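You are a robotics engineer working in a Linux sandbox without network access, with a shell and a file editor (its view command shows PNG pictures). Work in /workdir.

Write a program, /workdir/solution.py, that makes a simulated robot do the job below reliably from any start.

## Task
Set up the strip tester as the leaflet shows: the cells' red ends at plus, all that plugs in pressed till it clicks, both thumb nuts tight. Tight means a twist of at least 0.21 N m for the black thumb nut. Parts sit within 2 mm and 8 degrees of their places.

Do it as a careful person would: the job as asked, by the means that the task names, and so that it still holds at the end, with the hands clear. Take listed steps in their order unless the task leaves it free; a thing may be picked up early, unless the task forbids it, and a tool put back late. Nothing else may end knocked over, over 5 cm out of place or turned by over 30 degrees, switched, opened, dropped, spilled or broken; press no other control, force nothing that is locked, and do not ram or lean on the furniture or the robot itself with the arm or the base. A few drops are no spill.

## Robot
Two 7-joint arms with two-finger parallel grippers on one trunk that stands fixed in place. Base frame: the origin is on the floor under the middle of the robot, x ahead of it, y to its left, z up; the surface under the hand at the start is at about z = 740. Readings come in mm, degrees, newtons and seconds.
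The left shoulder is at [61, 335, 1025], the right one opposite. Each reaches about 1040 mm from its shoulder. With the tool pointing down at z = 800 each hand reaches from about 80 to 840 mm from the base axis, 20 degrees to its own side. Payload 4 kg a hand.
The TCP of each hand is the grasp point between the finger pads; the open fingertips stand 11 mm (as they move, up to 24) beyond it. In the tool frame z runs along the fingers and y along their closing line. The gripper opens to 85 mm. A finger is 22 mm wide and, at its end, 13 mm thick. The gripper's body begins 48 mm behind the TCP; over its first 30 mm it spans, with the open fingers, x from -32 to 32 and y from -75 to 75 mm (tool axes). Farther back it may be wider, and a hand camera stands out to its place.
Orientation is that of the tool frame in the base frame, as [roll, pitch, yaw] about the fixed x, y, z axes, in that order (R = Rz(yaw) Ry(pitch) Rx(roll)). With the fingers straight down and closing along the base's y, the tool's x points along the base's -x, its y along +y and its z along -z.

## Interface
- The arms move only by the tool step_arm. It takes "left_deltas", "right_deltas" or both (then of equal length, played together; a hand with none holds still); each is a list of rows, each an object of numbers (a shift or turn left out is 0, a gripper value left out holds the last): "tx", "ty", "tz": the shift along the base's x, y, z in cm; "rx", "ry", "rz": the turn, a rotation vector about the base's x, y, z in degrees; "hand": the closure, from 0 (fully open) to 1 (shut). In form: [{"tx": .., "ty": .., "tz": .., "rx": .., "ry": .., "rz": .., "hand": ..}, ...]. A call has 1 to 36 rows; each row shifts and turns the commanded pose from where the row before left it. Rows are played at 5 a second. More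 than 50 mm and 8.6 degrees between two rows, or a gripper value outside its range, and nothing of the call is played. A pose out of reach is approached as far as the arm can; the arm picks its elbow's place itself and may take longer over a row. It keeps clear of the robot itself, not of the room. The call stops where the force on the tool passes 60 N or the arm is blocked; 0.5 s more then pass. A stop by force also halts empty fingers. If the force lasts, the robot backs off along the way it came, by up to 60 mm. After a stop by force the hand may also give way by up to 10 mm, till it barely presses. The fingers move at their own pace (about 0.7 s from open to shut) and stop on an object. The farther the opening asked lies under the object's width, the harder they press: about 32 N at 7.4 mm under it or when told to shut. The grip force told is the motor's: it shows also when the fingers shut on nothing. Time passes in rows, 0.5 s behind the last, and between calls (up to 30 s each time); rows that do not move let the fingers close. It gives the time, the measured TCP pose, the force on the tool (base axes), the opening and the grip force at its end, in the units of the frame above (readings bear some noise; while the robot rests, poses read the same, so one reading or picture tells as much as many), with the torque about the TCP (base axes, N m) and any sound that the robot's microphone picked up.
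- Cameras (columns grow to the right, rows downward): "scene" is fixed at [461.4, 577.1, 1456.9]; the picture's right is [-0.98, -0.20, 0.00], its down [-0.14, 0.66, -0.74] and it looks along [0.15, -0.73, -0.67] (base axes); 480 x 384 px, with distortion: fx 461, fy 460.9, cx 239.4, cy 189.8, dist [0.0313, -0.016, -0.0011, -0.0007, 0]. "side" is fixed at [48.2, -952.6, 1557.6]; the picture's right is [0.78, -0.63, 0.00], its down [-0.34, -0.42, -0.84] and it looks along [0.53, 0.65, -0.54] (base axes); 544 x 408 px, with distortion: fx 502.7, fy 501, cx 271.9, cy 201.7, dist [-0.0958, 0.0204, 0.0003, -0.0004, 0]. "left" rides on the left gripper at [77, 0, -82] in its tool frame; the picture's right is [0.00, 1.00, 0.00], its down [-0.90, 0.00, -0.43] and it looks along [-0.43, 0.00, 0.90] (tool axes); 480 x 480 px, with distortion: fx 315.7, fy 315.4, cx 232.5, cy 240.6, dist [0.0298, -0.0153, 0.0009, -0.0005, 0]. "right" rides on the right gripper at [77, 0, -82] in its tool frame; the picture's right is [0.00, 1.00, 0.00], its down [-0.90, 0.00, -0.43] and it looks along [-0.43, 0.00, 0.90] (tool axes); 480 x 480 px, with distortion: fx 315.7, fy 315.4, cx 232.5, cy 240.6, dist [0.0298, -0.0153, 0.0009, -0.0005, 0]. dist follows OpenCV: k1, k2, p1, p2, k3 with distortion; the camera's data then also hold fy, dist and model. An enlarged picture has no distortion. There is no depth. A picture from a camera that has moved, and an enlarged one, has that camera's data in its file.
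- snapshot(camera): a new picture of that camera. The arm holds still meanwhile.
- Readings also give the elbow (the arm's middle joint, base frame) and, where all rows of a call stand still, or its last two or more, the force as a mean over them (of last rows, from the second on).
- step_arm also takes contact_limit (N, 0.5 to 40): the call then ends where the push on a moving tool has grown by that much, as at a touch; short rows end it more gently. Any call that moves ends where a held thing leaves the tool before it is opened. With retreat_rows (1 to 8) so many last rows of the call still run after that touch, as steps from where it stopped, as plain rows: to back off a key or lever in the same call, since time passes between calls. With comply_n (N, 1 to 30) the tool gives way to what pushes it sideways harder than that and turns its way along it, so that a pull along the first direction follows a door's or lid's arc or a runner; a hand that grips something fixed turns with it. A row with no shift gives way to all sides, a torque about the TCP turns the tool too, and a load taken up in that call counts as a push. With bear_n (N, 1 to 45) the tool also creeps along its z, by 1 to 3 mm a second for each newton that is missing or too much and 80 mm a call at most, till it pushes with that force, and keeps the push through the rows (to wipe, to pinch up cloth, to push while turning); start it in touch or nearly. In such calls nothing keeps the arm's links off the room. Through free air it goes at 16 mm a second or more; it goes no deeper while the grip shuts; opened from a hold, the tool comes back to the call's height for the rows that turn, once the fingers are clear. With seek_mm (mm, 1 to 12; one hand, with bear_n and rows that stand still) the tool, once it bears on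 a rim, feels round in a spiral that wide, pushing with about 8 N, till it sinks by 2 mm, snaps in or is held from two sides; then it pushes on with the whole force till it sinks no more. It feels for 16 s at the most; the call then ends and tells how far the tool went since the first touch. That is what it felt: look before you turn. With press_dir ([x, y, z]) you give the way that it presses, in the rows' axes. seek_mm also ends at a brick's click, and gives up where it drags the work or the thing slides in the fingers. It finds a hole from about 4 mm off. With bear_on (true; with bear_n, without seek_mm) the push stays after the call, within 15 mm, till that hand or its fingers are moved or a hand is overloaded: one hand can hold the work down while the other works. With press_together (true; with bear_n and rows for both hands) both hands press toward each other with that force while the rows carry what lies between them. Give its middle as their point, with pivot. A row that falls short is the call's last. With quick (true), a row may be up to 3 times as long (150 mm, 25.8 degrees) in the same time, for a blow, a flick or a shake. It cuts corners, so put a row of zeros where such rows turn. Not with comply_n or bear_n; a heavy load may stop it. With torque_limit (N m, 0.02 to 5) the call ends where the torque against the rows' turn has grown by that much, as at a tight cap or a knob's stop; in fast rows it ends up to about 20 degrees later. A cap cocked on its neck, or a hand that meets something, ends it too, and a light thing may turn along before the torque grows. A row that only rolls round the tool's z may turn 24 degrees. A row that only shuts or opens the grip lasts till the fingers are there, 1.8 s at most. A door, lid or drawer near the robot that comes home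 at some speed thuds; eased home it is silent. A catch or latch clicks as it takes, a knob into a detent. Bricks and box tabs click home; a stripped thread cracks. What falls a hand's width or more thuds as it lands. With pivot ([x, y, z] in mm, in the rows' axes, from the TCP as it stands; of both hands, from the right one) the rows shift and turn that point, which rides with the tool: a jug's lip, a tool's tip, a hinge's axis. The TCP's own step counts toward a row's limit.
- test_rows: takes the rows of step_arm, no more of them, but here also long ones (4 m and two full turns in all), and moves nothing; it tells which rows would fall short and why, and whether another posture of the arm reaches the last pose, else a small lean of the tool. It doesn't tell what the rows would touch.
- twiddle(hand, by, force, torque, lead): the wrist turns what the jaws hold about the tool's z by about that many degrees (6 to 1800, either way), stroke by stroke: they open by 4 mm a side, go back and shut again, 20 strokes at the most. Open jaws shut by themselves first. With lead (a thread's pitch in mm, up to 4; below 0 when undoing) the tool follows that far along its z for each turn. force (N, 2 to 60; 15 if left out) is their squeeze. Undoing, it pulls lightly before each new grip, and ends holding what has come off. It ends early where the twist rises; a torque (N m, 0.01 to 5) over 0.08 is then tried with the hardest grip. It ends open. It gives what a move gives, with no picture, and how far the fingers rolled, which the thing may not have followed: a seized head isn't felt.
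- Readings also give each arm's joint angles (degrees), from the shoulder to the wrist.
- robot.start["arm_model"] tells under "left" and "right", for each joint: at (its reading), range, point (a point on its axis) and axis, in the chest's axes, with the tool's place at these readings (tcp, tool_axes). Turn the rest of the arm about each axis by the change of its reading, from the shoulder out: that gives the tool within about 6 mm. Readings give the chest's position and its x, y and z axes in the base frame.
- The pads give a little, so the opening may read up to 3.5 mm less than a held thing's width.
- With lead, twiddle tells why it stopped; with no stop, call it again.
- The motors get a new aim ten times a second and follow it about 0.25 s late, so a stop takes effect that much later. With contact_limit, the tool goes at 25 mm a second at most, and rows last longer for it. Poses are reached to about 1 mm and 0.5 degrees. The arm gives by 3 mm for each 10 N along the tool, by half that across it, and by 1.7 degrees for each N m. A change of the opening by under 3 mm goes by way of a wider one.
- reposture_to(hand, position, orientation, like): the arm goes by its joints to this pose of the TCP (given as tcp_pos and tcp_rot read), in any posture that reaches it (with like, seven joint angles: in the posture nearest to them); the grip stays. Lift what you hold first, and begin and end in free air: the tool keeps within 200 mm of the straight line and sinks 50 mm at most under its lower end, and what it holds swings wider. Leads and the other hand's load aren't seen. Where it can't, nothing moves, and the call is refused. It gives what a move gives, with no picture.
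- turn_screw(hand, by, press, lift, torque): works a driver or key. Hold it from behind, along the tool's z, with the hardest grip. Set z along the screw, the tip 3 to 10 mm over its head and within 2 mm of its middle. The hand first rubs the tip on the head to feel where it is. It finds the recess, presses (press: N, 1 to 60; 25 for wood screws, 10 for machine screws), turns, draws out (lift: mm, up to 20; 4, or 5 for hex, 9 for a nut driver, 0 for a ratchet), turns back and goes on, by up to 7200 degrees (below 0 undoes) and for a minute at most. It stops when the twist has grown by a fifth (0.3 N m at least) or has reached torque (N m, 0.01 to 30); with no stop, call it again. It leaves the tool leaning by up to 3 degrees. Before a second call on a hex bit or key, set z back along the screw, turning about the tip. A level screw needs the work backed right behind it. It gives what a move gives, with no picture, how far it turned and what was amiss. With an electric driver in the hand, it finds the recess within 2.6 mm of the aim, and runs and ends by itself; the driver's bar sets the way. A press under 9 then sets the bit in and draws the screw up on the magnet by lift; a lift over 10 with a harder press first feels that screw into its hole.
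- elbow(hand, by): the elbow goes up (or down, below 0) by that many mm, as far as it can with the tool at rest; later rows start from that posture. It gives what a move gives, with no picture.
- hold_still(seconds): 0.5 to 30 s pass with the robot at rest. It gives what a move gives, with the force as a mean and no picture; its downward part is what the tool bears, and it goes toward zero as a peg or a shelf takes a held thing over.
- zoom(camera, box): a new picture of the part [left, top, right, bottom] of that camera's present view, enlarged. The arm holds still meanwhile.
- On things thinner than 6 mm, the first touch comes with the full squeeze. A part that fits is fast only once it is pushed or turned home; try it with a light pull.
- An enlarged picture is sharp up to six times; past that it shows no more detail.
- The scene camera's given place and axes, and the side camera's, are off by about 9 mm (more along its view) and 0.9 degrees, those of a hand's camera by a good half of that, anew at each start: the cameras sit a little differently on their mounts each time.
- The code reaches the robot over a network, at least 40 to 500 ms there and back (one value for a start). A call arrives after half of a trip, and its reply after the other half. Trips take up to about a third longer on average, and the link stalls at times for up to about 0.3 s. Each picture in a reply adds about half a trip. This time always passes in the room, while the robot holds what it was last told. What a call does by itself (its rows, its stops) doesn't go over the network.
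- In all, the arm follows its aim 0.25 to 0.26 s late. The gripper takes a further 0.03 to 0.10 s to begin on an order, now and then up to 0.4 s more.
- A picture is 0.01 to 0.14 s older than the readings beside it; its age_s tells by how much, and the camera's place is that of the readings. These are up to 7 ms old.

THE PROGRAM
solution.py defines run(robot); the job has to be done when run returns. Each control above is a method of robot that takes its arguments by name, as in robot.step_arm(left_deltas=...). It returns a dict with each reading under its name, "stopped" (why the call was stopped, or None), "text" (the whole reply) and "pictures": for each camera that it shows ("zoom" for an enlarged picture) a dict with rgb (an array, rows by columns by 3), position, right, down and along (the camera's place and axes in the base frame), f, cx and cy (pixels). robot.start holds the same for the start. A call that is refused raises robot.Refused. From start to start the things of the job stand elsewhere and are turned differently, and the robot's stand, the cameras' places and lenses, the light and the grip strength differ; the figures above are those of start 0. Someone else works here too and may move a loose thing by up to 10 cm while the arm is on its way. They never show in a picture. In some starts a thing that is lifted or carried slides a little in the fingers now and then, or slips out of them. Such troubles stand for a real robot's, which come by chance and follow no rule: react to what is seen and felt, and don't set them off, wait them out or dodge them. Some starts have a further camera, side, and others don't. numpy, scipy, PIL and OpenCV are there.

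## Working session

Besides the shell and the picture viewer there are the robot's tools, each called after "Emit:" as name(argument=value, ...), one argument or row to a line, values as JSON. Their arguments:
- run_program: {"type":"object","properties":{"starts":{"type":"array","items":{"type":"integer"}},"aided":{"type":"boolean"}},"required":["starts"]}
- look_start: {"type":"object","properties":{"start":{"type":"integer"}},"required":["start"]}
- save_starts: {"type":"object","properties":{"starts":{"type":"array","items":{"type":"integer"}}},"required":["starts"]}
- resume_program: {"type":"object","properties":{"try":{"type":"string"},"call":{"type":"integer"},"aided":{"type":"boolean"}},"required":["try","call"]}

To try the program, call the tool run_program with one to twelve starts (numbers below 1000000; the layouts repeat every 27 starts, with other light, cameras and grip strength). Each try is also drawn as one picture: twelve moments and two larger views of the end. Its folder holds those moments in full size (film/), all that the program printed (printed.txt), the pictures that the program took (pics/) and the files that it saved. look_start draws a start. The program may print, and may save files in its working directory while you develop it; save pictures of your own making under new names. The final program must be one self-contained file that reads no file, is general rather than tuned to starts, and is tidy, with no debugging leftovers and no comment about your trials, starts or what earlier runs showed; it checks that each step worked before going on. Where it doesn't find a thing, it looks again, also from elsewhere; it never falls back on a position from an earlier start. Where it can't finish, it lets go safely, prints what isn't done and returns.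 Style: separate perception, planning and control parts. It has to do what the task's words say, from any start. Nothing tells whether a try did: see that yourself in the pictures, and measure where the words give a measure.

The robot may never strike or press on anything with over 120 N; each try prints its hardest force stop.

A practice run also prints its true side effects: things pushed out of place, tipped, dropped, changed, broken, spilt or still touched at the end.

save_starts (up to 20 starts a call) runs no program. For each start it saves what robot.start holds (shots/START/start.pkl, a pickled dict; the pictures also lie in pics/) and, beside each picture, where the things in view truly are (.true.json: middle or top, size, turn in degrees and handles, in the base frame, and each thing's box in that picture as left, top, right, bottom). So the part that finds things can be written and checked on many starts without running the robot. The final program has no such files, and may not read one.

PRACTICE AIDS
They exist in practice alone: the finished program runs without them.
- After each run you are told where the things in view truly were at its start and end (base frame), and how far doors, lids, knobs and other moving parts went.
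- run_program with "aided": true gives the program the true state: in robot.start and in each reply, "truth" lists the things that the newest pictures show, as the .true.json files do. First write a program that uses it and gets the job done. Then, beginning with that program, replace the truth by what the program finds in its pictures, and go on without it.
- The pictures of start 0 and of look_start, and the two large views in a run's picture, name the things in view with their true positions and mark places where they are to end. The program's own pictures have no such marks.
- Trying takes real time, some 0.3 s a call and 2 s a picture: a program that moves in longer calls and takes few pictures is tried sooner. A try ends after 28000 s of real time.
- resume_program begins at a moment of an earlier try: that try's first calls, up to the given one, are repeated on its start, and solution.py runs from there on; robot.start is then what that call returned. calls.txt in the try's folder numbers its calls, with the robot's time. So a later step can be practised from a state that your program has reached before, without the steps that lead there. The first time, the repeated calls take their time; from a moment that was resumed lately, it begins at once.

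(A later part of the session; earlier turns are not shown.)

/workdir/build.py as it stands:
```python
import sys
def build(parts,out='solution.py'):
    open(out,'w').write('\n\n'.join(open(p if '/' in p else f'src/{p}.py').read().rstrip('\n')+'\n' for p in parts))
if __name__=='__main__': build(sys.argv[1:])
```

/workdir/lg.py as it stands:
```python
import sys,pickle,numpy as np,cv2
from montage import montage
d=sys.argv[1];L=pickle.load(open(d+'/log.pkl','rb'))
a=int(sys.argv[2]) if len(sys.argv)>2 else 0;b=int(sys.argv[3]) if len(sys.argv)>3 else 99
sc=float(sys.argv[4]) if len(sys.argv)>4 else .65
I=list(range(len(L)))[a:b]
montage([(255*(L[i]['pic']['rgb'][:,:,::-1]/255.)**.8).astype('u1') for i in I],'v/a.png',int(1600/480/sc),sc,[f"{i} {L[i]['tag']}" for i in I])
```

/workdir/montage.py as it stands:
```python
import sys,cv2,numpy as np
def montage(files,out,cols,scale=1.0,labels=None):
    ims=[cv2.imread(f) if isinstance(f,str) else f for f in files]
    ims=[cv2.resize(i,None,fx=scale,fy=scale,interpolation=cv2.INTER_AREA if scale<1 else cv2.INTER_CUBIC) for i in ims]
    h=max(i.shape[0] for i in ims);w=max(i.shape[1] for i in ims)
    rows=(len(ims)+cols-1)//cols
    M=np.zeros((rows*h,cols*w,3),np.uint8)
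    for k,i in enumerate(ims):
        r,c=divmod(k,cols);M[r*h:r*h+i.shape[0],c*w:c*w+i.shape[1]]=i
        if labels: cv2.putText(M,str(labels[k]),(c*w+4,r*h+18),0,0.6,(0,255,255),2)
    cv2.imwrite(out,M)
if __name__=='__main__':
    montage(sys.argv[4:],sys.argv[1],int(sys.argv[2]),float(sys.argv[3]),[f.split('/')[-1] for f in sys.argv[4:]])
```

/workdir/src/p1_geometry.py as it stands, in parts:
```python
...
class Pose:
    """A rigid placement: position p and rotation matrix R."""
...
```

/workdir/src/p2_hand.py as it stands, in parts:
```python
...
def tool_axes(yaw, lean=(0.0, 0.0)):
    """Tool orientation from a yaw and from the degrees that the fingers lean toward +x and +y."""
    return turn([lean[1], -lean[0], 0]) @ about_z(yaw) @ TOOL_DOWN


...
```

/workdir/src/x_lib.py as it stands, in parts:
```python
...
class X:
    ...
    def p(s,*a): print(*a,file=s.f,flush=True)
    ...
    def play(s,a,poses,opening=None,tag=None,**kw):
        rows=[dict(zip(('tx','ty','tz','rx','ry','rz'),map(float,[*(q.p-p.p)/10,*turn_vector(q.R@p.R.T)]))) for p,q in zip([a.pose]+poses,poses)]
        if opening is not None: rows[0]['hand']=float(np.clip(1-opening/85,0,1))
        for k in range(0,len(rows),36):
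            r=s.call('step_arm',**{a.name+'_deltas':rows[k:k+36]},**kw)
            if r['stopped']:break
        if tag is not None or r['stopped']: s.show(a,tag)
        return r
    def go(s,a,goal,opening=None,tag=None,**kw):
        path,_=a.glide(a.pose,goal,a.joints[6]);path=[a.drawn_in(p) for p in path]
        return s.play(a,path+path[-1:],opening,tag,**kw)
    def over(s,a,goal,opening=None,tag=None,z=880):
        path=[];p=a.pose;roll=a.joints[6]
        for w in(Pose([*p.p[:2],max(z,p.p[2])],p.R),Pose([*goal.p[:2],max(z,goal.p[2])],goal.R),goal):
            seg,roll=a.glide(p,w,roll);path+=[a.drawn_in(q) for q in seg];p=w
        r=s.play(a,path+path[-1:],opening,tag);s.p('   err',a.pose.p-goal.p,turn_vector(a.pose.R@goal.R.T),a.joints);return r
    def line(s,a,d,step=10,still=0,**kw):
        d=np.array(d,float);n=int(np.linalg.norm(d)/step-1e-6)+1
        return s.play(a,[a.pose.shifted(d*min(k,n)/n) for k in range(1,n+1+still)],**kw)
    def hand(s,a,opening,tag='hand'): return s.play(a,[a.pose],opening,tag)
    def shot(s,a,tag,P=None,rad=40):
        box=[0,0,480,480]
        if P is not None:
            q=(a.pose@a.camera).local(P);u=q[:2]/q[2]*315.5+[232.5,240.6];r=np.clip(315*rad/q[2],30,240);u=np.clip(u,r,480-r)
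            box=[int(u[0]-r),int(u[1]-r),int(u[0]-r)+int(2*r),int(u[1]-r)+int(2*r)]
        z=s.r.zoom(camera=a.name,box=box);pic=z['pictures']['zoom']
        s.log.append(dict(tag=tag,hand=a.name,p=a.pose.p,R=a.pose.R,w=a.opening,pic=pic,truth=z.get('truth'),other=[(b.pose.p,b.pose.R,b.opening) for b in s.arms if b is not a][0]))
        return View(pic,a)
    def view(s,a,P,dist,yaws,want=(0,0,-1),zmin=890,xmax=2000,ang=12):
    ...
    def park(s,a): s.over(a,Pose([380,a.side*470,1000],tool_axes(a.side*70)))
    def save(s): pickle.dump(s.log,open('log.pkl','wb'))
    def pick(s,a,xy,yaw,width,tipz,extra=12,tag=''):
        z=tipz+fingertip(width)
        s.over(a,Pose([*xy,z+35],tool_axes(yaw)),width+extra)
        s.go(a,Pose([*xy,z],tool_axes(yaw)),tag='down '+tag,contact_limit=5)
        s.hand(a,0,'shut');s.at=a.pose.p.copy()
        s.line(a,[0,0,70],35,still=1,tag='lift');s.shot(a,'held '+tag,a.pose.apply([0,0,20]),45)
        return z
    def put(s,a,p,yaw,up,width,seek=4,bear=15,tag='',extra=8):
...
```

```bash
cd /workdir && grep -v "err\|^lift\|^open\|^None" runs/009_start4/log.txt | sed 's/the commanded pose is now the measured one//; s/stopped in row//' | cut -c1-290; python3 lg.py runs/009_start4 12 40 .55
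```

```text
down block t 119.1 l [420.8 108.5 773.7] 147.6 [-0.1 -0.3] F [-0.2 -0.6 -0.2] T [0.0, 0.0, -0.02] w 40.5 0.0  []
shut t 120.5 l [421.  108.5 773.9] 147.6 [ 0.  -0.4] F [-0.4  0.1 -0.2] T [0.0, 0.02, -0.04] w 30.1 32.1  []
above block t 126.9 l [658.9  -1.4 821.8] 90.0 [-0.2  0.2] F [-0.1 -0.1 -0.4] T [0.04, -0.01, 0.01] w 30.1 32.8  []
touch (want [659.   -0.5 808.7]) t 128.8 l [659.   -1.2 813.7] 90.0 [-0.2  0.2] F [0.4 0.1 0.2] T [0.04, 0.03, 0.01] w 30.1 32.5  4 (left hand): TOUCH []
seek t 131.6 l [658.9  -0.4 808.7] 89.9 [-0.1 -0.2] F [-0.7  0.4  0.5] T [-0.02, -0.06, -0.01] w 30.1 32.8  3 (left hand): it sank and bears again, or is held from two sides;  ['the left tool went since the first touch: [-0.1, 0.9, -4.8]', 'heard: snap']
down block t 140.5 l [372.  113.4 772.9] 89.9 [-0.2  0.3] F [0.  0.8 0.7] T [-0.01, -0.01, 0.03] w 40.1 0.0  []
shut t 141.9 l [371.9 113.4 772.9] 89.9 [-0.1  0.3] F [0.5 0.1 0. ] T [-0.01, 0.0, 0.0] w 29.9 32.5  []
above block t 148.4 l [658.9 -21.  823.5] 90.0 [ 0.1 -0.3] F [-0.4  0.6  0.4] T [0.01, -0.01, 0.0] w 29.9 32.9  []
touch (want [659.  -21.5 808.7]) t 150.7 l [659.2 -20.3 812.8] 90.0 [-0.  -0.2] F [0.5 0.9 0.9] T [0.05, 0.03, -0.02] w 29.9 32.6  5 (left hand): TOUCH ['heard: pop']
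seek t 153.3 l [658.9 -20.2 808.1] 89.9 [-0.1  0.4] F [0.7 0.6 1.9] T [0.05, -0.01, -0.03] w 29.9 32.9  3 (left hand): it sank and bears again, or is held from two sides;  ['the left tool went since the first touch: [0.5, 0.1, -2.1]', 'heard: snap']
down block t 162.0 l [602.6 197.8 773.5] 55.3 [-0.1 -0. ] F [0.4 0.3 0.7] T [0.02, 0.01, 0.0] w 39.8 0.0  []
shut t 163.1 l [602.7 197.8 773.8] 55.3 [-0.1  0.1] F [-0.1  0.9 -0.8] T [-0.03, 0.01, 0.02] w 30.1 32.8  []
above block t 169.1 l [658.4 -43.3 822.2] 90.2 [-0.3 -0.2] F [-0.1 -0.5  0.1] T [0.03, 0.0, -0.02] w 30.1 32.8  []
touch (want [659.  -42.5 808.7]) t 171.2 l [658.7 -42.6 814.1] 90.1 [-0.2 -0. ] F [-1.   0.9  0. ] T [0.04, 0.02, 0.04] w 30.1 32.7  5 (left hand): TOUCH []
seek t 174.5 l [658.9 -41.9 808.7] 90.1 [-0.4  0.1] F [0.5 1.2 0.7] T [0.02, -0.03, 0.02] w 30.1 32.8  3 (left hand): it sank and bears again, or is held from two sides;  ['the left tool went since the first touch: [0.3, 1.0, -5.2]', 'heard: snap, pop']
down stop t 183.5 l [419.   39.4 777.1] 139.0 [-0.1 -0.3] F [-0.1  0.  -0.9] T [-0.01, 0.0, 0.02] w 58.0 0.0  []
shut t 185.4 l [418.9  39.4 777. ] 139.0 [-0.1 -0.3] F [-0.7  0.6  0. ] T [-0.03, 0.0, 0.02] w 47.9 32.5  []
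above stop t 191.7 l [657.2 -55.4 847.7] 90.0 [ 0.1 -0.1] F [ 0.6 -0.1 -0.4] T [-0.02, -0.05, 0.01] w 47.9 32.6  []
touch (want [659.  -57.  811.3]) t 193.9 l [657.  -55.7 837.3] 90.0 [0.1 0. ] F [ 0.5 -0.5  0.3] T [0.01, 0.01, -0.02] w 47.9 32.3  5 (left hand): TOUCH []
seek t 211.2 l [659.1 -63.4 832.9] 89.9 [-1.1  0.1] F [-4.5 -8.5  7.7] T [-0.18, 0.05, 0.1] w 47.9 32.7  ['the left tool went since the first touch: [0.9, -7.4, -4.2]']
down stop t 221.6 l [673.7 263.1 776.8] 127.3 [-0.3  0. ] F [ 0.  -0.5  0.8] T [0.02, 0.0, -0.02] w 58.2 0.2  []
shut t 223.2 l [673.8 263.  777.3] 126.8 [-0.2  0.1] F [ 0.  -0.1 -0.1] T [-0.01, -0.01, -0.02] w 48.0 32.7  []
above stop t 228.9 l [660.1  77.7 847.5] 90.1 [0.1 0.2] F [ 0.3 -0.1 -0.7] T [0.0, 0.0, 0.02] w 48.0 32.5  []
touch (want [660.   78.  811.3]) t 231.1 l [659.9  77.6 837.3] 90.1 [0.1 0.2] F [-0.5  0.9  0.2] T [0.0, 0.0, -0.01] w 48.0 32.3  5 (left hand): TOUCH []
seek t 243.3 l [658.7  86.7 811.4] 90.1 [-0.   0.6] F [ 0.  -0.1  0.3] T [0.0, -0.02, 0.0] w 48.0 32.5  3 (left hand): it sank and bears again, or is held from two sides;  ['the left tool went since the first touch: [-1.5, 9.5, -26.1]']
down strip t 251.8 l [483.1 -60.9 769.9] 89.7 [-0.  -0.3] F [0.2 0.3 0.3] T [0.0, -0.01, 0.0] w 44.2 0.1  []
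shut t 253.1 l [483.  -60.9 770.2] 89.7 [-0.  -0.3] F [-0.3  0.   0.3] T [-0.02, 0.02, 0.01] w 33.4 33.2  []
above strip t 258.8 l [659.6   9.8 832.7] 90.1 [-0.1 -0. ] F [-0.8  0.1  0.1] T [0.0, -0.01, 0.02] w 33.4 32.3  []
touch (want [659.   10.  818.3]) t 261.0 l [660.2   9.2 818.4] 90.0 [-0.1 -0.2] F [-0.7  0.2  3.3] T [-0.07, 0.0, -0.03] w 33.4 32.7  []
down sleeve t 276.1 r [538.5 -50.  780.4] -179.9 [ 0.3 -0.1] F [-0.2  0.5  0.7] T [0.0, -0.02, -0.01] w 27.5 0.0  []
shut t 277.3 r [538.4 -50.  780.4] -179.9 [ 0.3 -0.1] F [-0.3 -0.7  0.3] T [-0.05, -0.02, 0.01] w 17.2 32.9  []
above sleeve t 284.2 r [625.3  89.1 878.8] -89.9 [-0.1 -0.1] F [0.  0.1 0.3] T [-0.01, -0.02, -0.05] w 17.2 33.3  []
touch (want [659.  113.5 814.5]) t 288.4 r [626.3  89.3 830. ] -89.9 [-0.1 -0. ] F [-0.1 -0.6  0.5] T [-0.02, 0.0, 0.01] w 17.2 32.8  15 (right hand): TOUCH []
seek t 299.7 r [622.3  97.1 830. ] -87.9 [ 0.2 -0.1] F [-3.5 -2.7  8.5] T [-0.06, -0.04, -0.02] w 17.2 32.8  ['the right tool went since the first touch: [-4.5, 7.8, 0.0]']
down sleeve t 309.2 r [ 632.3 -253.6  780.6] -90.0 [0.1 0.1] F [ 0.5 -0.5 -0.1] T [0.03, -0.01, -0.03] w 28.4 0.0  []
shut t 310.4 r [ 633.  -253.6  781.4] -90.0 [0.2 0.1] F [0.1 1.  0.6] T [0.0, -0.04, -0.01] w 17.3 32.9  []
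above sleeve t 315.7 r [659.9 -95.3 878.6] -90.0 [ 0.  -0.2] F [-0.2 -0.1  0.1] T [0.01, -0.01, 0.03] w 17.3 33.2  []
touch (want [660.  -94.5 814.5]) t 317.7 r [659.9 -95.1 871.7] -90.0 [ 0.1 -0.2] F [-0.8  0.8  1.1] T [0.07, 0.01, -0.01] w 17.3 32.7  4 (right hand): TOUCH []
seek t 321.2 r [659.5 -94.7 843.1] -90.0 [-0.1  0.8] F [-0.6  1.   0.7] T [0.02, -0.03, -0.03] w 17.3 32.9  3 (right hand): it sank and bears again, or is held from two sides;  ['the right tool went since the first touch: [-0.2, -0.1, -28.0]']
down plate t 334.3 l [495.5 150.8 779.1] 95.0 [0.2 0.1] F [ 0.1 -0.6  1.3] T [-0.02, 0.06, -0.01] w 57.8 0.4  1 (left hand): TOUCH []
shut t 335.9 l [497.1 150.  784. ] 94.8 [ 0.3 -0.2] F [-1.1  0.6  9.3] T [0.04, 0.02, -0.01] w 0.0 22.9  []
above plate t 342.0 l [659.6   9.3 856. ] 90.3 [0.1 0.2] F [-0.6 -0.2 -0.3] T [-0.01, -0.03, -0.01] w 0.0 26.0  []
touch (want [659.   10.  825.3]) t 345.0 l [659.6   9.7 830.2] 90.3 [-0.   0.2] F [-0.3 -0.3  1.2] T [0.0, 0.01, -0.01] w 0.0 22.8  9 (left hand): TOUCH []
seek t 352.4 l [662.1   6.2 830.2] 90.4 [0.9 0.2] F [-0.8 -0.1  0.9] T [0.02, 0.05, -0.01] w 0.0 24.5  3 (left hand): it sank and bears again, or is held from two sides;  ['the left tool went since the first touch: [2.3, -3.2, 0.1]', 'heard: snap']
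```

View /workdir/v/a.png

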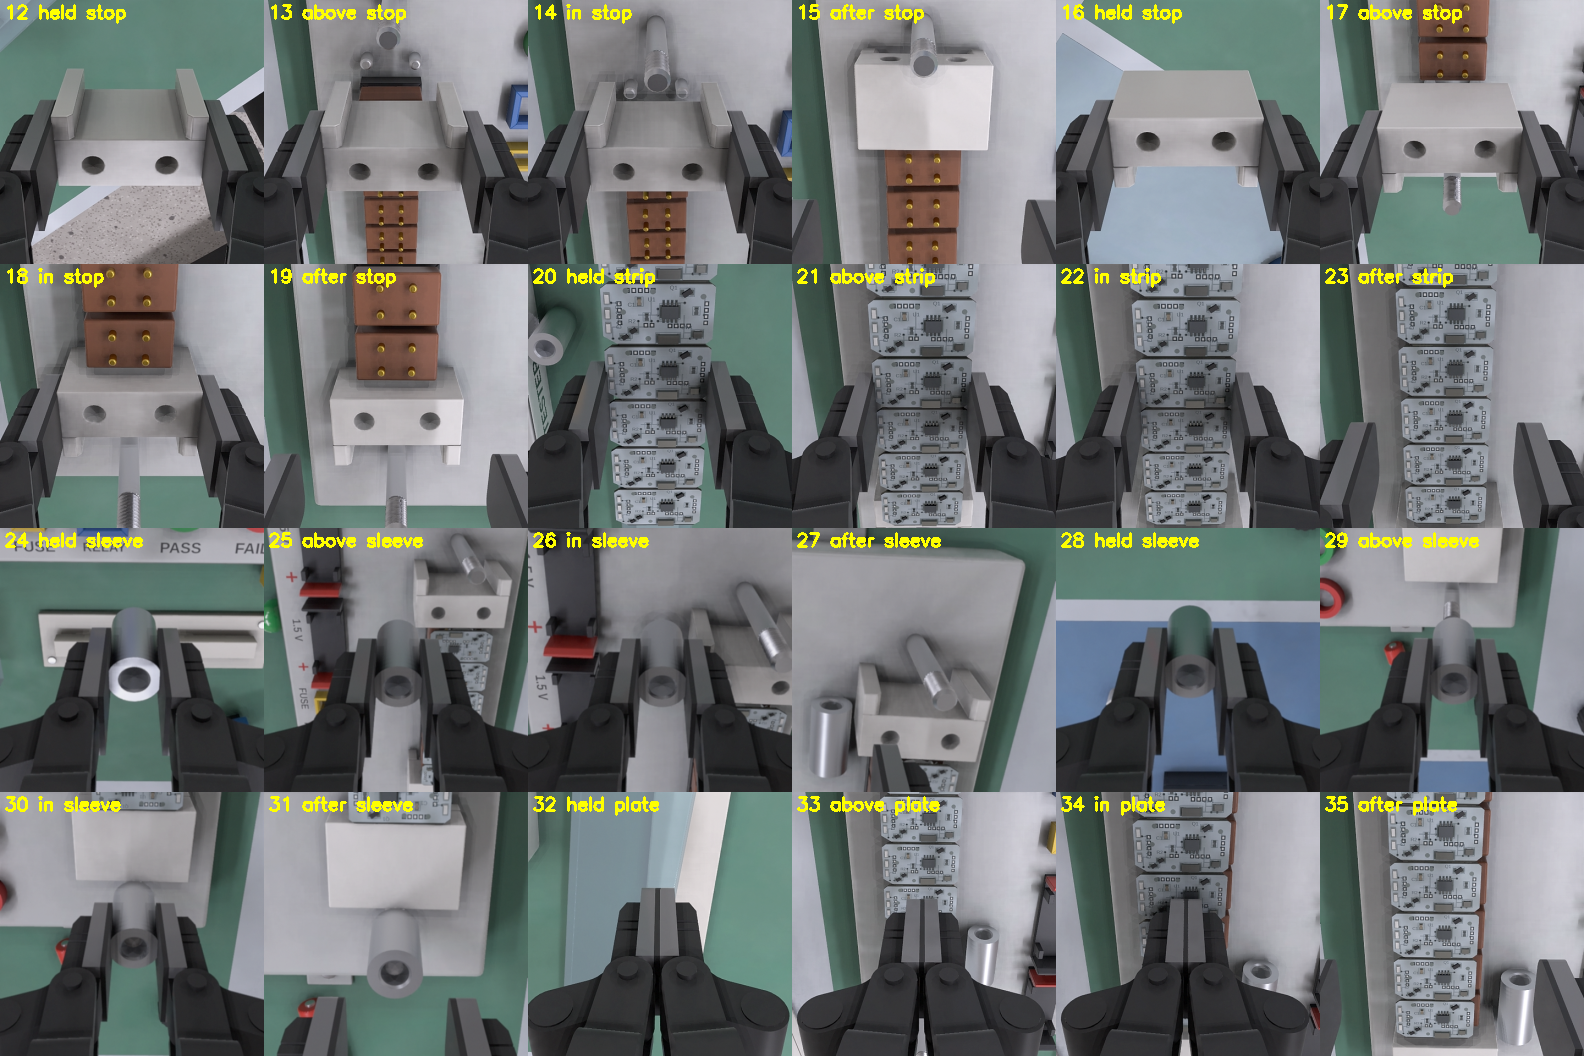

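```bash
cd /workdir && grep -n "heard" runs/009_start4/log.txt | cut -c1-60,150-400; cat runs/009_start4/calls.txt | sed -n '1,4p;74,118p' | tr '\n' ';'; python3 lg.py runs/009_start4 0 12 .65
```

```text
8:seek t 131.6 l [658.9  -0.4 808.7] 89.9 [-0.1 -0.2] F [-0.d bears again, or is held from two sides; the commanded pose is now the measured one ['the left tool went since the first touch: [-0.1, 0.9, -4.8]', 'heard: snap']
16:touch (want [659.  -21.5 808.7]) t 150.7 l [659.2 -20.3 8 (left hand): TOUCH ['heard: pop']
17:seek t 153.3 l [658.9 -20.2 808.1] 89.9 [-0.1  0.4] F [0.ears again, or is held from two sides; the commanded pose is now the measured one ['the left tool went since the first touch: [0.5, 0.1, -2.1]', 'heard: snap']
26:seek t 174.5 l [658.9 -41.9 808.7] 90.1 [-0.4  0.1] F [0.ars again, or is held from two sides; the commanded pose is now the measured one ['the left tool went since the first touch: [0.3, 1.0, -5.2]', 'heard: snap, pop']
81:seek t 352.4 l [662.1   6.2 830.2] 90.4 [0.9 0.2] F [-0.8ars again, or is held from two sides; the commanded pose is now the measured one ['the left tool went since the first touch: [2.3, -3.2, 0.1]', 'heard: snap']
1 3.1 s step_arm;2 6.0 s step_arm;3 6.9 s step_arm;4 7.9 s step_arm;74 111.2 s zoom;75 112.5 s step_arm;76 113.4 s step_arm;77 116.6 s step_arm;78 119.1 s step_arm;79 120.5 s step_arm;80 121.8 s step_arm;81 122.1 s zoom;82 125.7 s step_arm;83 126.9 s step_arm;84 127.1 s zoom;85 128.8 s step_arm;86 131.6 s step_arm;87 131.8 s zoom;88 133.2 s step_arm;89 134.5 s step_arm;90 134.8 s zoom;91 138.2 s step_arm;92 140.5 s step_arm;93 141.9 s step_arm;94 143.2 s step_arm;95 143.5 s zoom;96 147.2 s step_arm;97 148.4 s step_arm;98 148.7 s zoom;99 150.7 s step_arm;100 153.3 s step_arm;101 153.7 s zoom;102 155.0 s step_arm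;103 156.3 s step_arm;104 156.6 s zoom;105 159.7 s step_arm;106 162.0 s step_arm;107 163.1 s step_arm;108 164.6 s step_arm;109 164.8 s zoom;110 168.0 s step_arm;111 169.1 s step_arm;112 169.3 s zoom;113 171.2 s step_arm;114 174.5 s step_arm;115 174.8 s zoom;116 176.1 s step_arm;117 177.5 s step_arm;118 177.8 s zoom;
```

View /workdir/v/a.png

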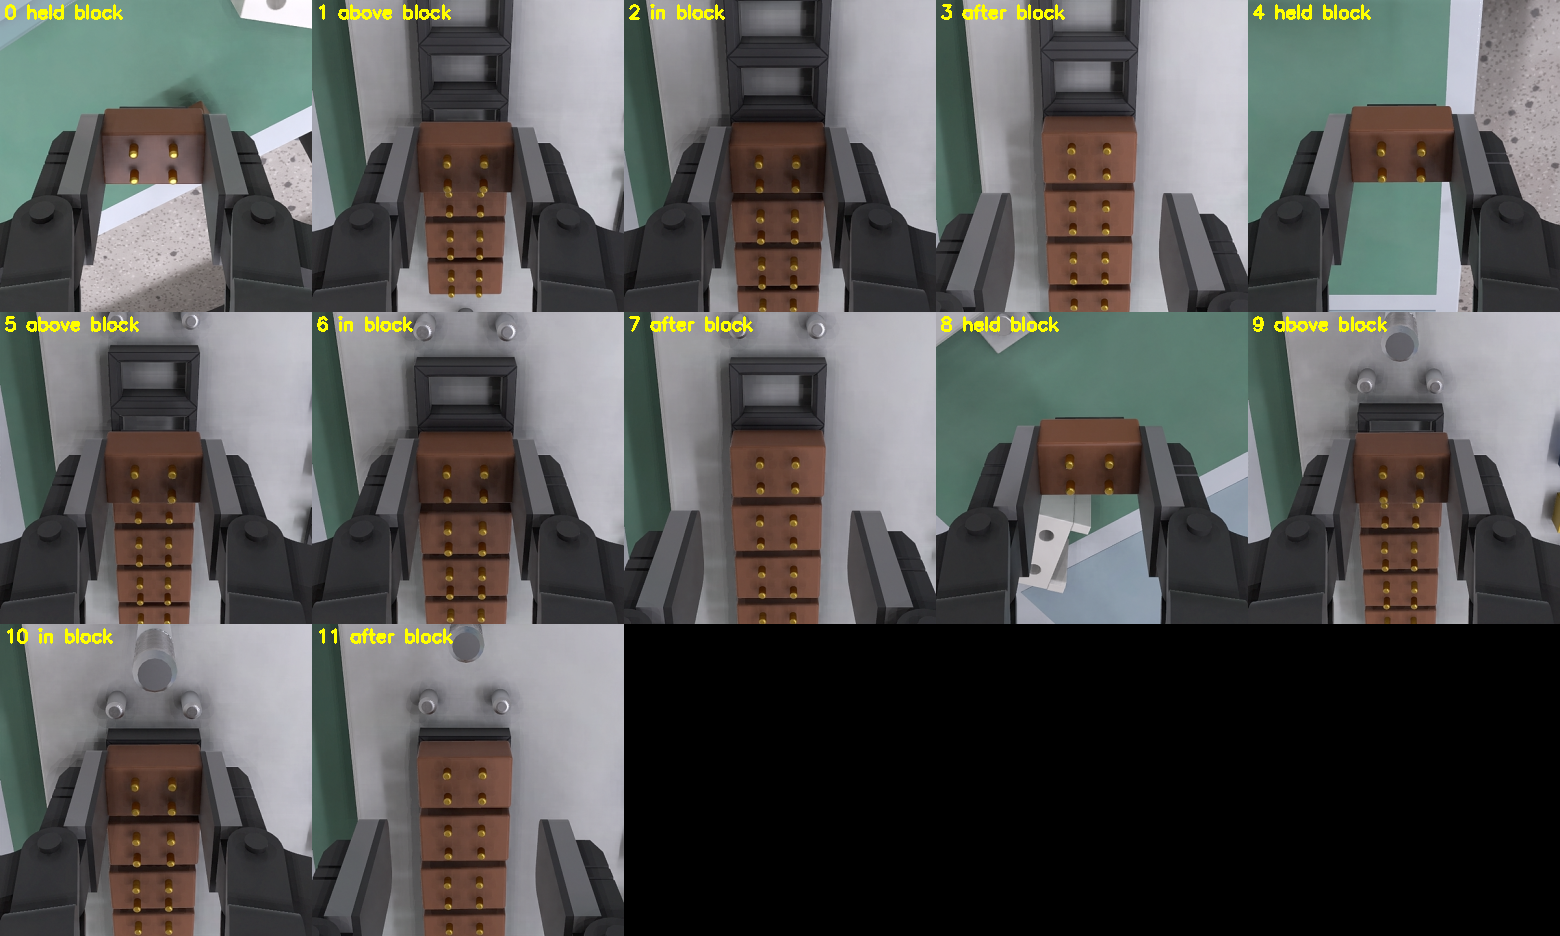

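```bash
cd /workdir && cat >> src/x_lib.py <<'E'
    def truth(s,a,name,P):
        s.view(a,np.array([*P,750.]),260,[a.side*k for k in(0,45,90,135,180)]);s.shot(a,'find '+name)
        t=min([t for t in s.log[-1]['truth'] if name in t['name']],key=lambda t:np.hypot(*(np.array(t['centre'][:2])-P)));s.p(t);return t
E
cat > src/x_e1.py <<'E'
def run(robot):
    x=X(robot);L,R=x.arms;T=Pose([625,10,774])
    try: body(x,L,R,T)
    finally: x.save()
def body(x,L,R,T):
    for k in (5,4,3,2):
        x.over(L,Pose([659,62.5-21*k,800+24.5+6],tool_axes(90)),0,z=840)
        x.line(L,[0,0,-12],3,tag=f'touch {k}',contact_limit=4)
        x.play(L,[L.pose]*5,tag='bear',bear_n=12)
        x.line(L,[0,0,14],14)
    x.hand(L,40)
    x.go(L,Pose([659,-42.5-4,809],tool_axes(90)),tag='down',contact_limit=5);x.hand(L,0)
    for j in range(9): x.line(L,[0,0,1],still=1,tag='pull')
    for j in range(12): x.line(L,[0,0,-1],still=1,tag='push')
    x.hand(L,40);x.line(L,[0,0,50],25)
    t=x.truth(L,'stop',(418,40));z=x.pick(L,t['centre'][:2],t['yaw']%360,48,756,8,'stop');x.put(L,[659,10+68,z+34],90,36,48,tag='stop')
    z=x.pick(L,(673,264),127,48,756,10,'stop');x.put(L,[659,10-68,z+34],90,36,48,tag='stop')
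    z=x.pick(L,(483,-61),90,34,747,10,'strip');x.put(L,[659,10,z+48],90,14,34,seek=0,tag='strip')
    z=x.pick(L,(538,-51),0,18,756,10,'sleeve');x.put(L,[659,10+104,z+34],90,64,18,tag='sleeve',extra=0)
    x.line(L,[0,0,-35],4,tag='slide',contact_limit=4);x.hand(L,28);x.line(L,[0,0,60],30)
    x.park(L)
    z=x.pick(R,(633,-254),-90,18,756,10,'sleeve');x.put(R,[659,10-104,z+34],-90,64,18,tag='sleeve',extra=0)
    x.line(R,[0,0,-35],4,tag='slide',contact_limit=4);x.hand(R,28);x.line(R,[0,0,60],30)
    x.park(R)
    t=x.truth(L,'plate',(496,151))
    z=x.pick(L,t['centre'][:2],t['yaw']%180,48,749,10,'plate');x.put(L,[659,10,z+55],90,32,48,tag='plate',extra=0)
    x.line(L,[0,0,-30],4,tag='slide',contact_limit=4);x.hand(L,58);x.line(L,[0,0,60],30);x.shot(L,'plate on')
    x.park(L)
    z=x.pick(R,(692,-217),-90,28,743,10,'nut');x.put(R,[659,10-104,z+88],-90,12,28,tag='nut',extra=0)
E
python3 build.py p0_head p1_geometry p2_hand p3_kit p4_vision p5_tester x_model x_lib x_e1
```

```text
(no output)
```

Emit:
resume_program(
  try="009_start4",
  call=117,
  aided=true,
)

```text
start 4: the program ran to its end; ended at 439 s after 144 calls; force stops 0; side effects: test nut1 is still touched; picture: runs/010_start4/film.png
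truly, at the start (base frame, mm): white end stop middle [418.0, 40.0, 756.0], turned 139.0 degrees; spacer sleeve middle [633.0, -254.0, 756.0], turned 92.0 degrees; white end stop middle [673.0, 264.0, 756.0], turned -53.0 degrees; spacer sleeve middle [538.0, -51.0, 756.0], turned -69.0 degrees; sample strip middle [483.0, -61.0, 755.0], turned -90.0 degrees; clear press plate middle [485.0, 150.0, 756.0], turned -90.0 degrees; brown probe block middle [410.0, 247.0, 752.0], turned -56.0 degrees; brown probe block middle [544.0, 234.0, 752.0], turned -67.0 degrees; brown probe block middle [600.0, 284.0, 752.0], turned -51.0 degrees; brown probe block middle [421.0, 109.0, 752.0], turned 148.0 degrees; brown probe block middle [372.0, 112.0, 752.0], turned -90.0 degrees; brown probe block middle [603.0, 197.0, 752.0], turned 55.0 degrees; black thumb nut middle [692.0, -217.0, 747.0], turned 4.0 degrees; black thumb nut middle [781.0, -233.0, 747.0], turned 176.0 degrees; teal round cell middle [389.0, -194.0, 747.0], turned 138.0 degrees; teal round cell middle [620.0, -185.0, 747.0], turned 103.0 degrees
truly, at the end (base frame, mm): white end stop middle [659.0, 80.0, 790.0], turned 90.0 degrees; spacer sleeve middle [659.0, -93.0, 790.0], turned 91.0 degrees; white end stop middle [656.0, -56.0, 799.0], turned -91.0 degrees; spacer sleeve middle [538.0, -51.0, 756.0], turned -69.0 degrees; sample strip middle [659.0, 12.0, 810.0], turned -90.0 degrees; clear press plate middle [658.0, 9.0, 834.0], turned -90.0 degrees; brown probe block middle [659.0, 63.0, 788.0], turned -90.0 degrees; brown probe block middle [659.0, 42.0, 788.0], turned -90.0 degrees; brown probe block middle [659.0, 21.0, 788.0], turned -90.0 degrees; brown probe block middle [659.0,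 0.0, 788.0], turned 90.0 degrees; brown probe block middle [659.0, -21.0, 788.0], turned -90.0 degrees; brown probe block middle [659.0, -42.0, 789.0], turned 89.0 degrees; black thumb nut middle [659.0, -94.0, 830.0], turned 6.0 degrees; black thumb nut middle [781.0, -233.0, 747.0], turned 176.0 degrees; teal round cell middle [389.0, -194.0, 747.0], turned 138.0 degrees; teal round cell middle [620.0, -185.0, 747.0], turned 103.0 degrees
```

```bash
cd /workdir && cat > ll.sh <<'E'
grep -v "^   err" $1/log.txt | sed 's/; the commanded pose is now the measured one//; s/stopped in row//; s/it sank and bears again, or is held from two sides/SANK/; s/ ([a-z]* hand)//; s/the [a-z]* tool went since the first touch/went/; s/ T \[[^]]*\]//; s/  */ /g; s/ \[\]$//' | cut -c1-${2:-250}
E
sh ll.sh runs/010_start4; python3 lg.py runs/010_start4 0 40 .55
```

```text
touch 5 t 180.2 l [660. -42.9 824. ] 89.9 [-0.1 -0.2] F [1.1 0.2 1.2] w 0.1 26.7 4: TOUCH
bear t 182.0 l [659.7 -42.9 823.7] 89.9 [ 0.3 -0.4] F [-2.3 2.3 11.3] w 0.1 23.2
touch 4 t 186.7 l [659.2 -21.4 823.8] 90.0 [ 0. -0.1] F [-0.3 0.9 0.6] w 0.1 22.9 4: TOUCH
bear t 188.5 l [659.2 -21.4 823.5] 90.0 [ 0.1 -0.2] F [-4.5 2.7 11.6] w 0.1 23.3
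touch 3 t 192.8 l [658.7 -1.2 823.8] 90.0 [ 0. -0.1] F [ 0.2 -0.4 0.2] w 0.1 22.9 4: TOUCH ['heard: snap']
bear t 194.6 l [658.7 -1.2 823.5] 90.0 [ 0.2 -0.1] F [-5. 2.8 11.9] w 0.1 23.1
touch 2 t 198.8 l [658.1 21.4 823.9] 90.0 [0.1 0.4] F [-0.1 0.5 0.7] w 0.1 26.7 4: TOUCH
bear t 200.6 l [658. 21.4 823.5] 90.0 [0.2 0.3] F [-5.2 2.7 12.9] w 0.1 22.8
hand t 202.9 l [658.3 20.7 829.2] 90.0 [0.1 0.4] F [-0.1 0.7 -0.5] w 40.2 0.1
down t 206.7 l [658.2 -45.8 809.1] 89.9 [-0. -0.1] F [-0.3 -0.1 0.5] w 40.2 0.1
hand t 207.9 l [658.5 -45.7 809.4] 89.9 [ 0.1 -0.1] F [1.5 0.2 0.6] w 30.0 33.0 ['heard: pop']
pull t 209.0 l [658.6 -45.7 809.4] 89.9 [-0. -0.1] F [1.3 0.3 0. ] w 30.0 32.7
pull t 210.2 l [658.7 -45.9 810.6] 89.9 [-0. -0.1] F [-0.6 -0.3 -0.3] w 30.0 32.3
pull t 211.4 l [658.7 -46.2 811.9] 89.9 [ 0. -0.] F [ 0.4 0.4 -1.1] w 30.0 33.1
pull t 212.7 l [658.6 -46.1 812.7] 89.9 [-0. -0.1] F [ 0.1 0.3 -0.8] w 30.0 32.9
pull t 213.9 l [658.7 -46.2 813.6] 90.0 [ 0. -0.1] F [ 0. 0.1 -1.1] w 30.0 32.7
pull t 215.1 l [658.7 -46.4 814.5] 90.0 [ 0. -0.1] F [-0.1 0.4 0.2] w 30.0 32.9
pull t 216.3 l [658.9 -46.2 815.6] 90.0 [ 0. -0.1] F [-0.6 0. 0.7] w 30.0 33.1
pull t 217.6 l [658.7 -46.4 816.6] 90.0 [ 0. -0.1] F [ 0.5 0.9 -0.5] w 30.0 32.3
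pull t 218.8 l [659. -46.4 817.3] 90.0 [ 0. -0.1] F [ 0.5 -0.9 0.2] w 30.0 32.7
push t 220.0 l [658.7 -46. 816.1] 90.0 [ 0. -0.1] F [ 0.9 -0.4 0.1] w 30.0 32.9
push t 221.1 l [658.6 -46.2 815.2] 89.9 [-0. -0.1] F [-0.8 -0.5 -0.2] w 30.0 32.8
push t 222.3 l [658.7 -46.3 814. ] 89.9 [-0. -0.1] F [0.3 0.7 0.7] w 30.0 32.6
push t 223.5 l [658.6 -46.1 813.1] 89.9 [-0. -0.1] F [ 0. -0.3 0. ] w 30.0 32.6
push t 224.7 l [658.7 -46. 812.1] 90.0 [ 0. -0.1] F [ 0.6 -0.9 -0.9] w 30.0 32.5
push t 225.9 l [658.6 -46.1 810.8] 90.0 [ 0. -0.1] F [ 0.5 -0.2 0. ] w 30.0 32.6
push t 227.1 l [658.7 -46.2 810.6] 90.0 [ 0. -0.1] F [-0.2 -0.2 0.3] w 30.0 32.6
push t 228.3 l [658.7 -46.2 810.5] 90.0 [ 0. -0.1] F [-0.4 -0.6 2.2] w 30.0 33.2
push t 229.4 l [659. -45.7 809.5] 90.0 [0. 0.] F [ 1.2 -0.2 3.1] w 30.0 33.0 ['heard: snap']
push t 230.6 l [659. -45.6 809.5] 90.0 [ 0. -0.1] F [-1.4 -0.1 3.9] w 30.0 32.6
push t 231.8 l [659. -45.6 809.5] 90.0 [ 0. -0.1] F [-1.1 0.3 4.9] w 30.0 32.5
push t 232.9 l [659. -45.6 809.5] 90.0 [ 0. -0.1] F [-0.2 0.3 6.1] w 30.0 32.7
hand t 234.5 l [658.9 -45.6 809.3] 89.9 [-0. -0.1] F [ 0.1 -0.1 0.5] w 39.8 0.1
{'name': 'white end stop', 'centre': [418.0, 40.0, 756.0], 'size': [28.0, 48.0, 32.0], 'yaw': 139.0, 'tilt': 0, 'foot_top_z': [740.0, 772.0]}
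down stop t 244.7 l [418.4 40.1 776.7] 139.0 [ 0.3 -0.1] F [0.5 0. 0.3] w 56.2 0.1
shut t 246.4 l [418.5 40.3 777.9] 139.0 [0.3 0. ] F [ 0.3 -0.2 -0.4] w 47.9 32.7
lift t 247.8 l [417.5 39.5 847.2] 139.0 [0.3 0. ] F [-0.7 -0.9 -0.4] w 47.9 32.2
above stop t 252.5 l [659. 77.4 847.2] 89.6 [-0.3 0.2] F [ 0.9 -0.8 -0.2] w 47.9 32.4
touch (want [659. 78. 811.3]) t 255.9 l [658.6 78.3 812. ] 89.6 [-0.3 0.2] F [ 0.3 -0.2 0.4] w 47.9 32.8 10: TOUCH
seek t 265.1 l [658.4 78.7 811.8] 90.0 [ 0.1 -0.2] F [0.7 0.7 0.2] w 47.9 32.8 3: SANK ['went: [-0.3, 0.5, -0.1]']
open t 266.7 l [658.5 78.5 811.7] 89.9 [ 0.1 -0.2] F [0.3 0.5 0.1] w 56.2 0.1
down stop t 273.4 l [672.1 263.5 778. ] 126.9 [ 0.2 -0.1] F [-0.1 -0.4 -0.3] w 58.3 0.0
shut t 275.3 l [672.6 263.3 778.3] 127.0 [ 0.2 -0.1] F [-0.4 0.4 2.1] w 48.1 32.5
lift t 276.7 l [672.8 263.7 848.3] 127.0 [0.2 0. ] F [-0.2 0. 0.8] w 48.1 32.3
above stop t 282.0 l [656.7 -56.4 847.6] 89.7 [0. 0.1] F [-0.5 0.2 0.2] w 48.1 32.4
touch (want [659. -58. 811.3]) t 284.3 l [656.8 -56.6 834.3] 89.7 [0.1 0.1] F [-0.3 0.4 0.9] w 48.1 32.6 6: TOUCH
seek t 289.6 l [656.1 -59.4 822.1] 89.5 [-0. -0.3] F [0.3 0.2 0.1] w 48.1 33.0 3: SANK ['went: [-0.6, -2.7, -12.0]', 'heard: pop']
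open t 291.2 l [656.1 -59.4 822. ] 89.5 [-0. -0.3] F [-0.1 0.3 0.2] w 56.3 0.1
down strip t 298.1 l [483.8 -61.1 771. ] 90.0 [-0.1 -0.3] F [ 0.5 -1. 0.2] w 44.2 0.0
shut t 299.2 l [483.9 -61.2 771.4] 90.1 [-0.1 -0.3] F [-0.2 -0.6 1.1] w 34.1 32.7
lift t 300.6 l [484.5 -61. 841.7] 90.1 [-0.1 -0.3] F [ 0.3 -1. -0.6] w 34.1 32.5
above strip t 304.9 l [658.5 9.4 832.2] 90.0 [-0.2 0.4] F [ 0.3 -0.3 -0.7] w 33.6 32.4
touch (want [659. 10. 818.3]) t 307.0 l [658.9 9.5 826.7] 89.8 [-0.1 -0.1] F [-0.8 0.1 -0.4] w 34.2 33.3 5: TOUCH
open t 308.5 l [658.9 10. 826.4] 89.8 [-0.1 0.2] F [-0.3 1.4 0.2] w 42.0 0.1
down sleeve t 316.1 l [539.1 -50.9 797.7] -0.2 [0. 0.1] F [ 0.5 0.3 -0.1] w 28.3 0.0 1: TOUCH
shut t 317.5 l [538.2 -50.6 797. ] -0.2 [0. 0.1] F [ 0.2 0.3 -0.5] w 0.1 27.0
lift t 318.9 l [539. -51. 867.7] -0.2 [0.1 0.1] F [-0.7 0.3 -0.5] w 0.1 26.8
above sleeve t 324.2 l [658.7 113.7 878. ] 90.4 [-0. 0.2] F [-0.3 0.1 0.5] w 0.1 27.1
touch (want [659. 114. 814.5]) t 326.9 l [658.7 112.7 854.7] 90.4 [-0.1 0.2] F [-0.6 0.1 0.2] w 0.1 26.9 8: TOUCH
seek t 344.3 l [655.4 111.4 855. ] 90.4 [ 0.9 -0.1] F [3.3 0.1 8.7] w 0.1 26.7 ['went: [-3.1, -1.4, 0.0]']
slide t 346.0 l [655.4 111.3 855. ] 90.4 [ 1. -0.1] F [ 0.4 -0.5 -0.2] w 0.1 27.2 2: TOUCH
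hand t 347.4 l [655.4 111.3 854.9] 90.4 [ 1. -0.1] F [ 0.2 0.2 -1.2] w 28.0 0.2
down sleeve t 358.6 r [ 632.5 -254.6 780.3] -89.9 [0.1 0.1] F [ 0.7 -0.2 -0.1] w 27.9 0.1
shut t 359.9 r [ 632.6 -254.5 780.5] -89.9 [0.1 0.1] F [0. 0.5 0.5] w 17.2 32.6
lift t 361.4 r [ 634.4 -255.7 851. ] -89.9 [0.1 0.1] F [ 1.1 -0.6 -0.8] w 17.2 33.2
above sleeve t 365.5 r [659.1 -94.3 878.1] -90.0 [-0.3 -0.3] F [-0.8 -0.1 -0.1] w 17.2 32.7
touch (want [659. -94. 814.5]) t 368.3 r [659.1 -94.3 854.5] -90.0 [0.2 0.2] F [-0.3 -0.5 -0.1] w 17.2 32.8 8: TOUCH
seek t 372.2 r [659.2 -94.3 814.5] -90.0 [0.1 0.1] F [-0.2 0.1 0.9] w 17.2 32.7 3: SANK ['went: [-0.3, -0.2, -40.0]']
slide t 373.8 r [659.2 -94.3 814.5] -90.0 [0.1 0.1] F [-0.6 -0.4 1.1] w 17.2 32.3 3: TOUCH
hand t 375.0 r [659.2 -94.3 814.4] -90.0 [0.1 0.1] F [-0.7 0.1 0.1] w 28.3 0.2
{'name': 'clear press plate', 'centre': [485.0, 150.0, 756.0], 'size': [238.0, 48.0, 8.0], 'yaw': -89.0, 'tilt': 0, 'foot_top_z': [752.0, 760.0]}
down plate t 389.4 l [485.1 150.1 770.1] 91.1 [-0. 0.1] F [ 0.7 -0.2 0.4] w 58.0 0.1
shut t 391.0 l [485.4 150. 770.3] 91.1 [-0. 0.1] F [-0.3 0.2 -0.5] w 48.0 33.2
lift t 392.4 l [485.5 149.9 840.7] 91.1 [-0.1 0.1] F [-0.1 -0.3 -0.9] w 48.0 32.6
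above plate t 397.0 l [659.2 10.3 857.4] 89.7 [-0.2 -0.1] F [ 0.6 -0.6 -1.5] w 48.0 32.8
touch (want [659. 10. 825.3]) t 399.6 l [658.9 10.8 838.5] 89.8 [-0.2 -0.3] F [0.2 0.4 0.4] w 48.0 32.7 7: TOUCH
seek t 404.9 l [659. 10.4 832.3] 89.6 [-0.6 -1.6] F [ 0.2 -1. -0.1] w 48.0 32.6 3: SANK ['went: [0.1, -0.1, -5.8]']
slide t 406.6 l [659.1 10.5 832.3] 89.6 [-0.6 -1.6] F [ 0.5 -0.7 -0.3] w 48.0 32.5 3: TOUCH
hand t 407.8 l [659.1 10.5 832.2] 89.6 [-0.6 -1.6] F [-0.2 -0.3 0. ] w 58.0 0.0
down nut t 419.8 r [ 691.5 -217.2 766.8] -90.3 [0. 0.1] F [-0.5 -0.2 0.3] w 38.4 0.1
shut t 420.9 r [ 691.4 -217.1 767. ] -90.3 [0. 0.1] F [ 0. -0.1 0.3] w 28.2 32.6
lift t 422.3 r [ 691.2 -216.5 837.8] -90.3 [0. 0.1] F [-0.4 0.4 -0.4] w 28.2 32.4
above nut t 426.2 r [660. -94.9 867.1] -90.3 [-0.1 -0.2] F [ 0.6 -0.5 -0.1] w 28.2 32.9
touch (want [659. -94. 854.9]) t 428.5 r [659.3 -94.2 856.7] -90.3 [-0. -0.2] F [-1.1 -1. 1.5] w 28.2 32.7 4: TOUCH
seek t 437.9 r [659.1 -93.7 848.4] -90.4 [-0.6 -0.2] F [-1. 0.7 0.7] w 27.5 33.0 3: SANK ['went: [-0.4, 0.4, -4.0]']
```

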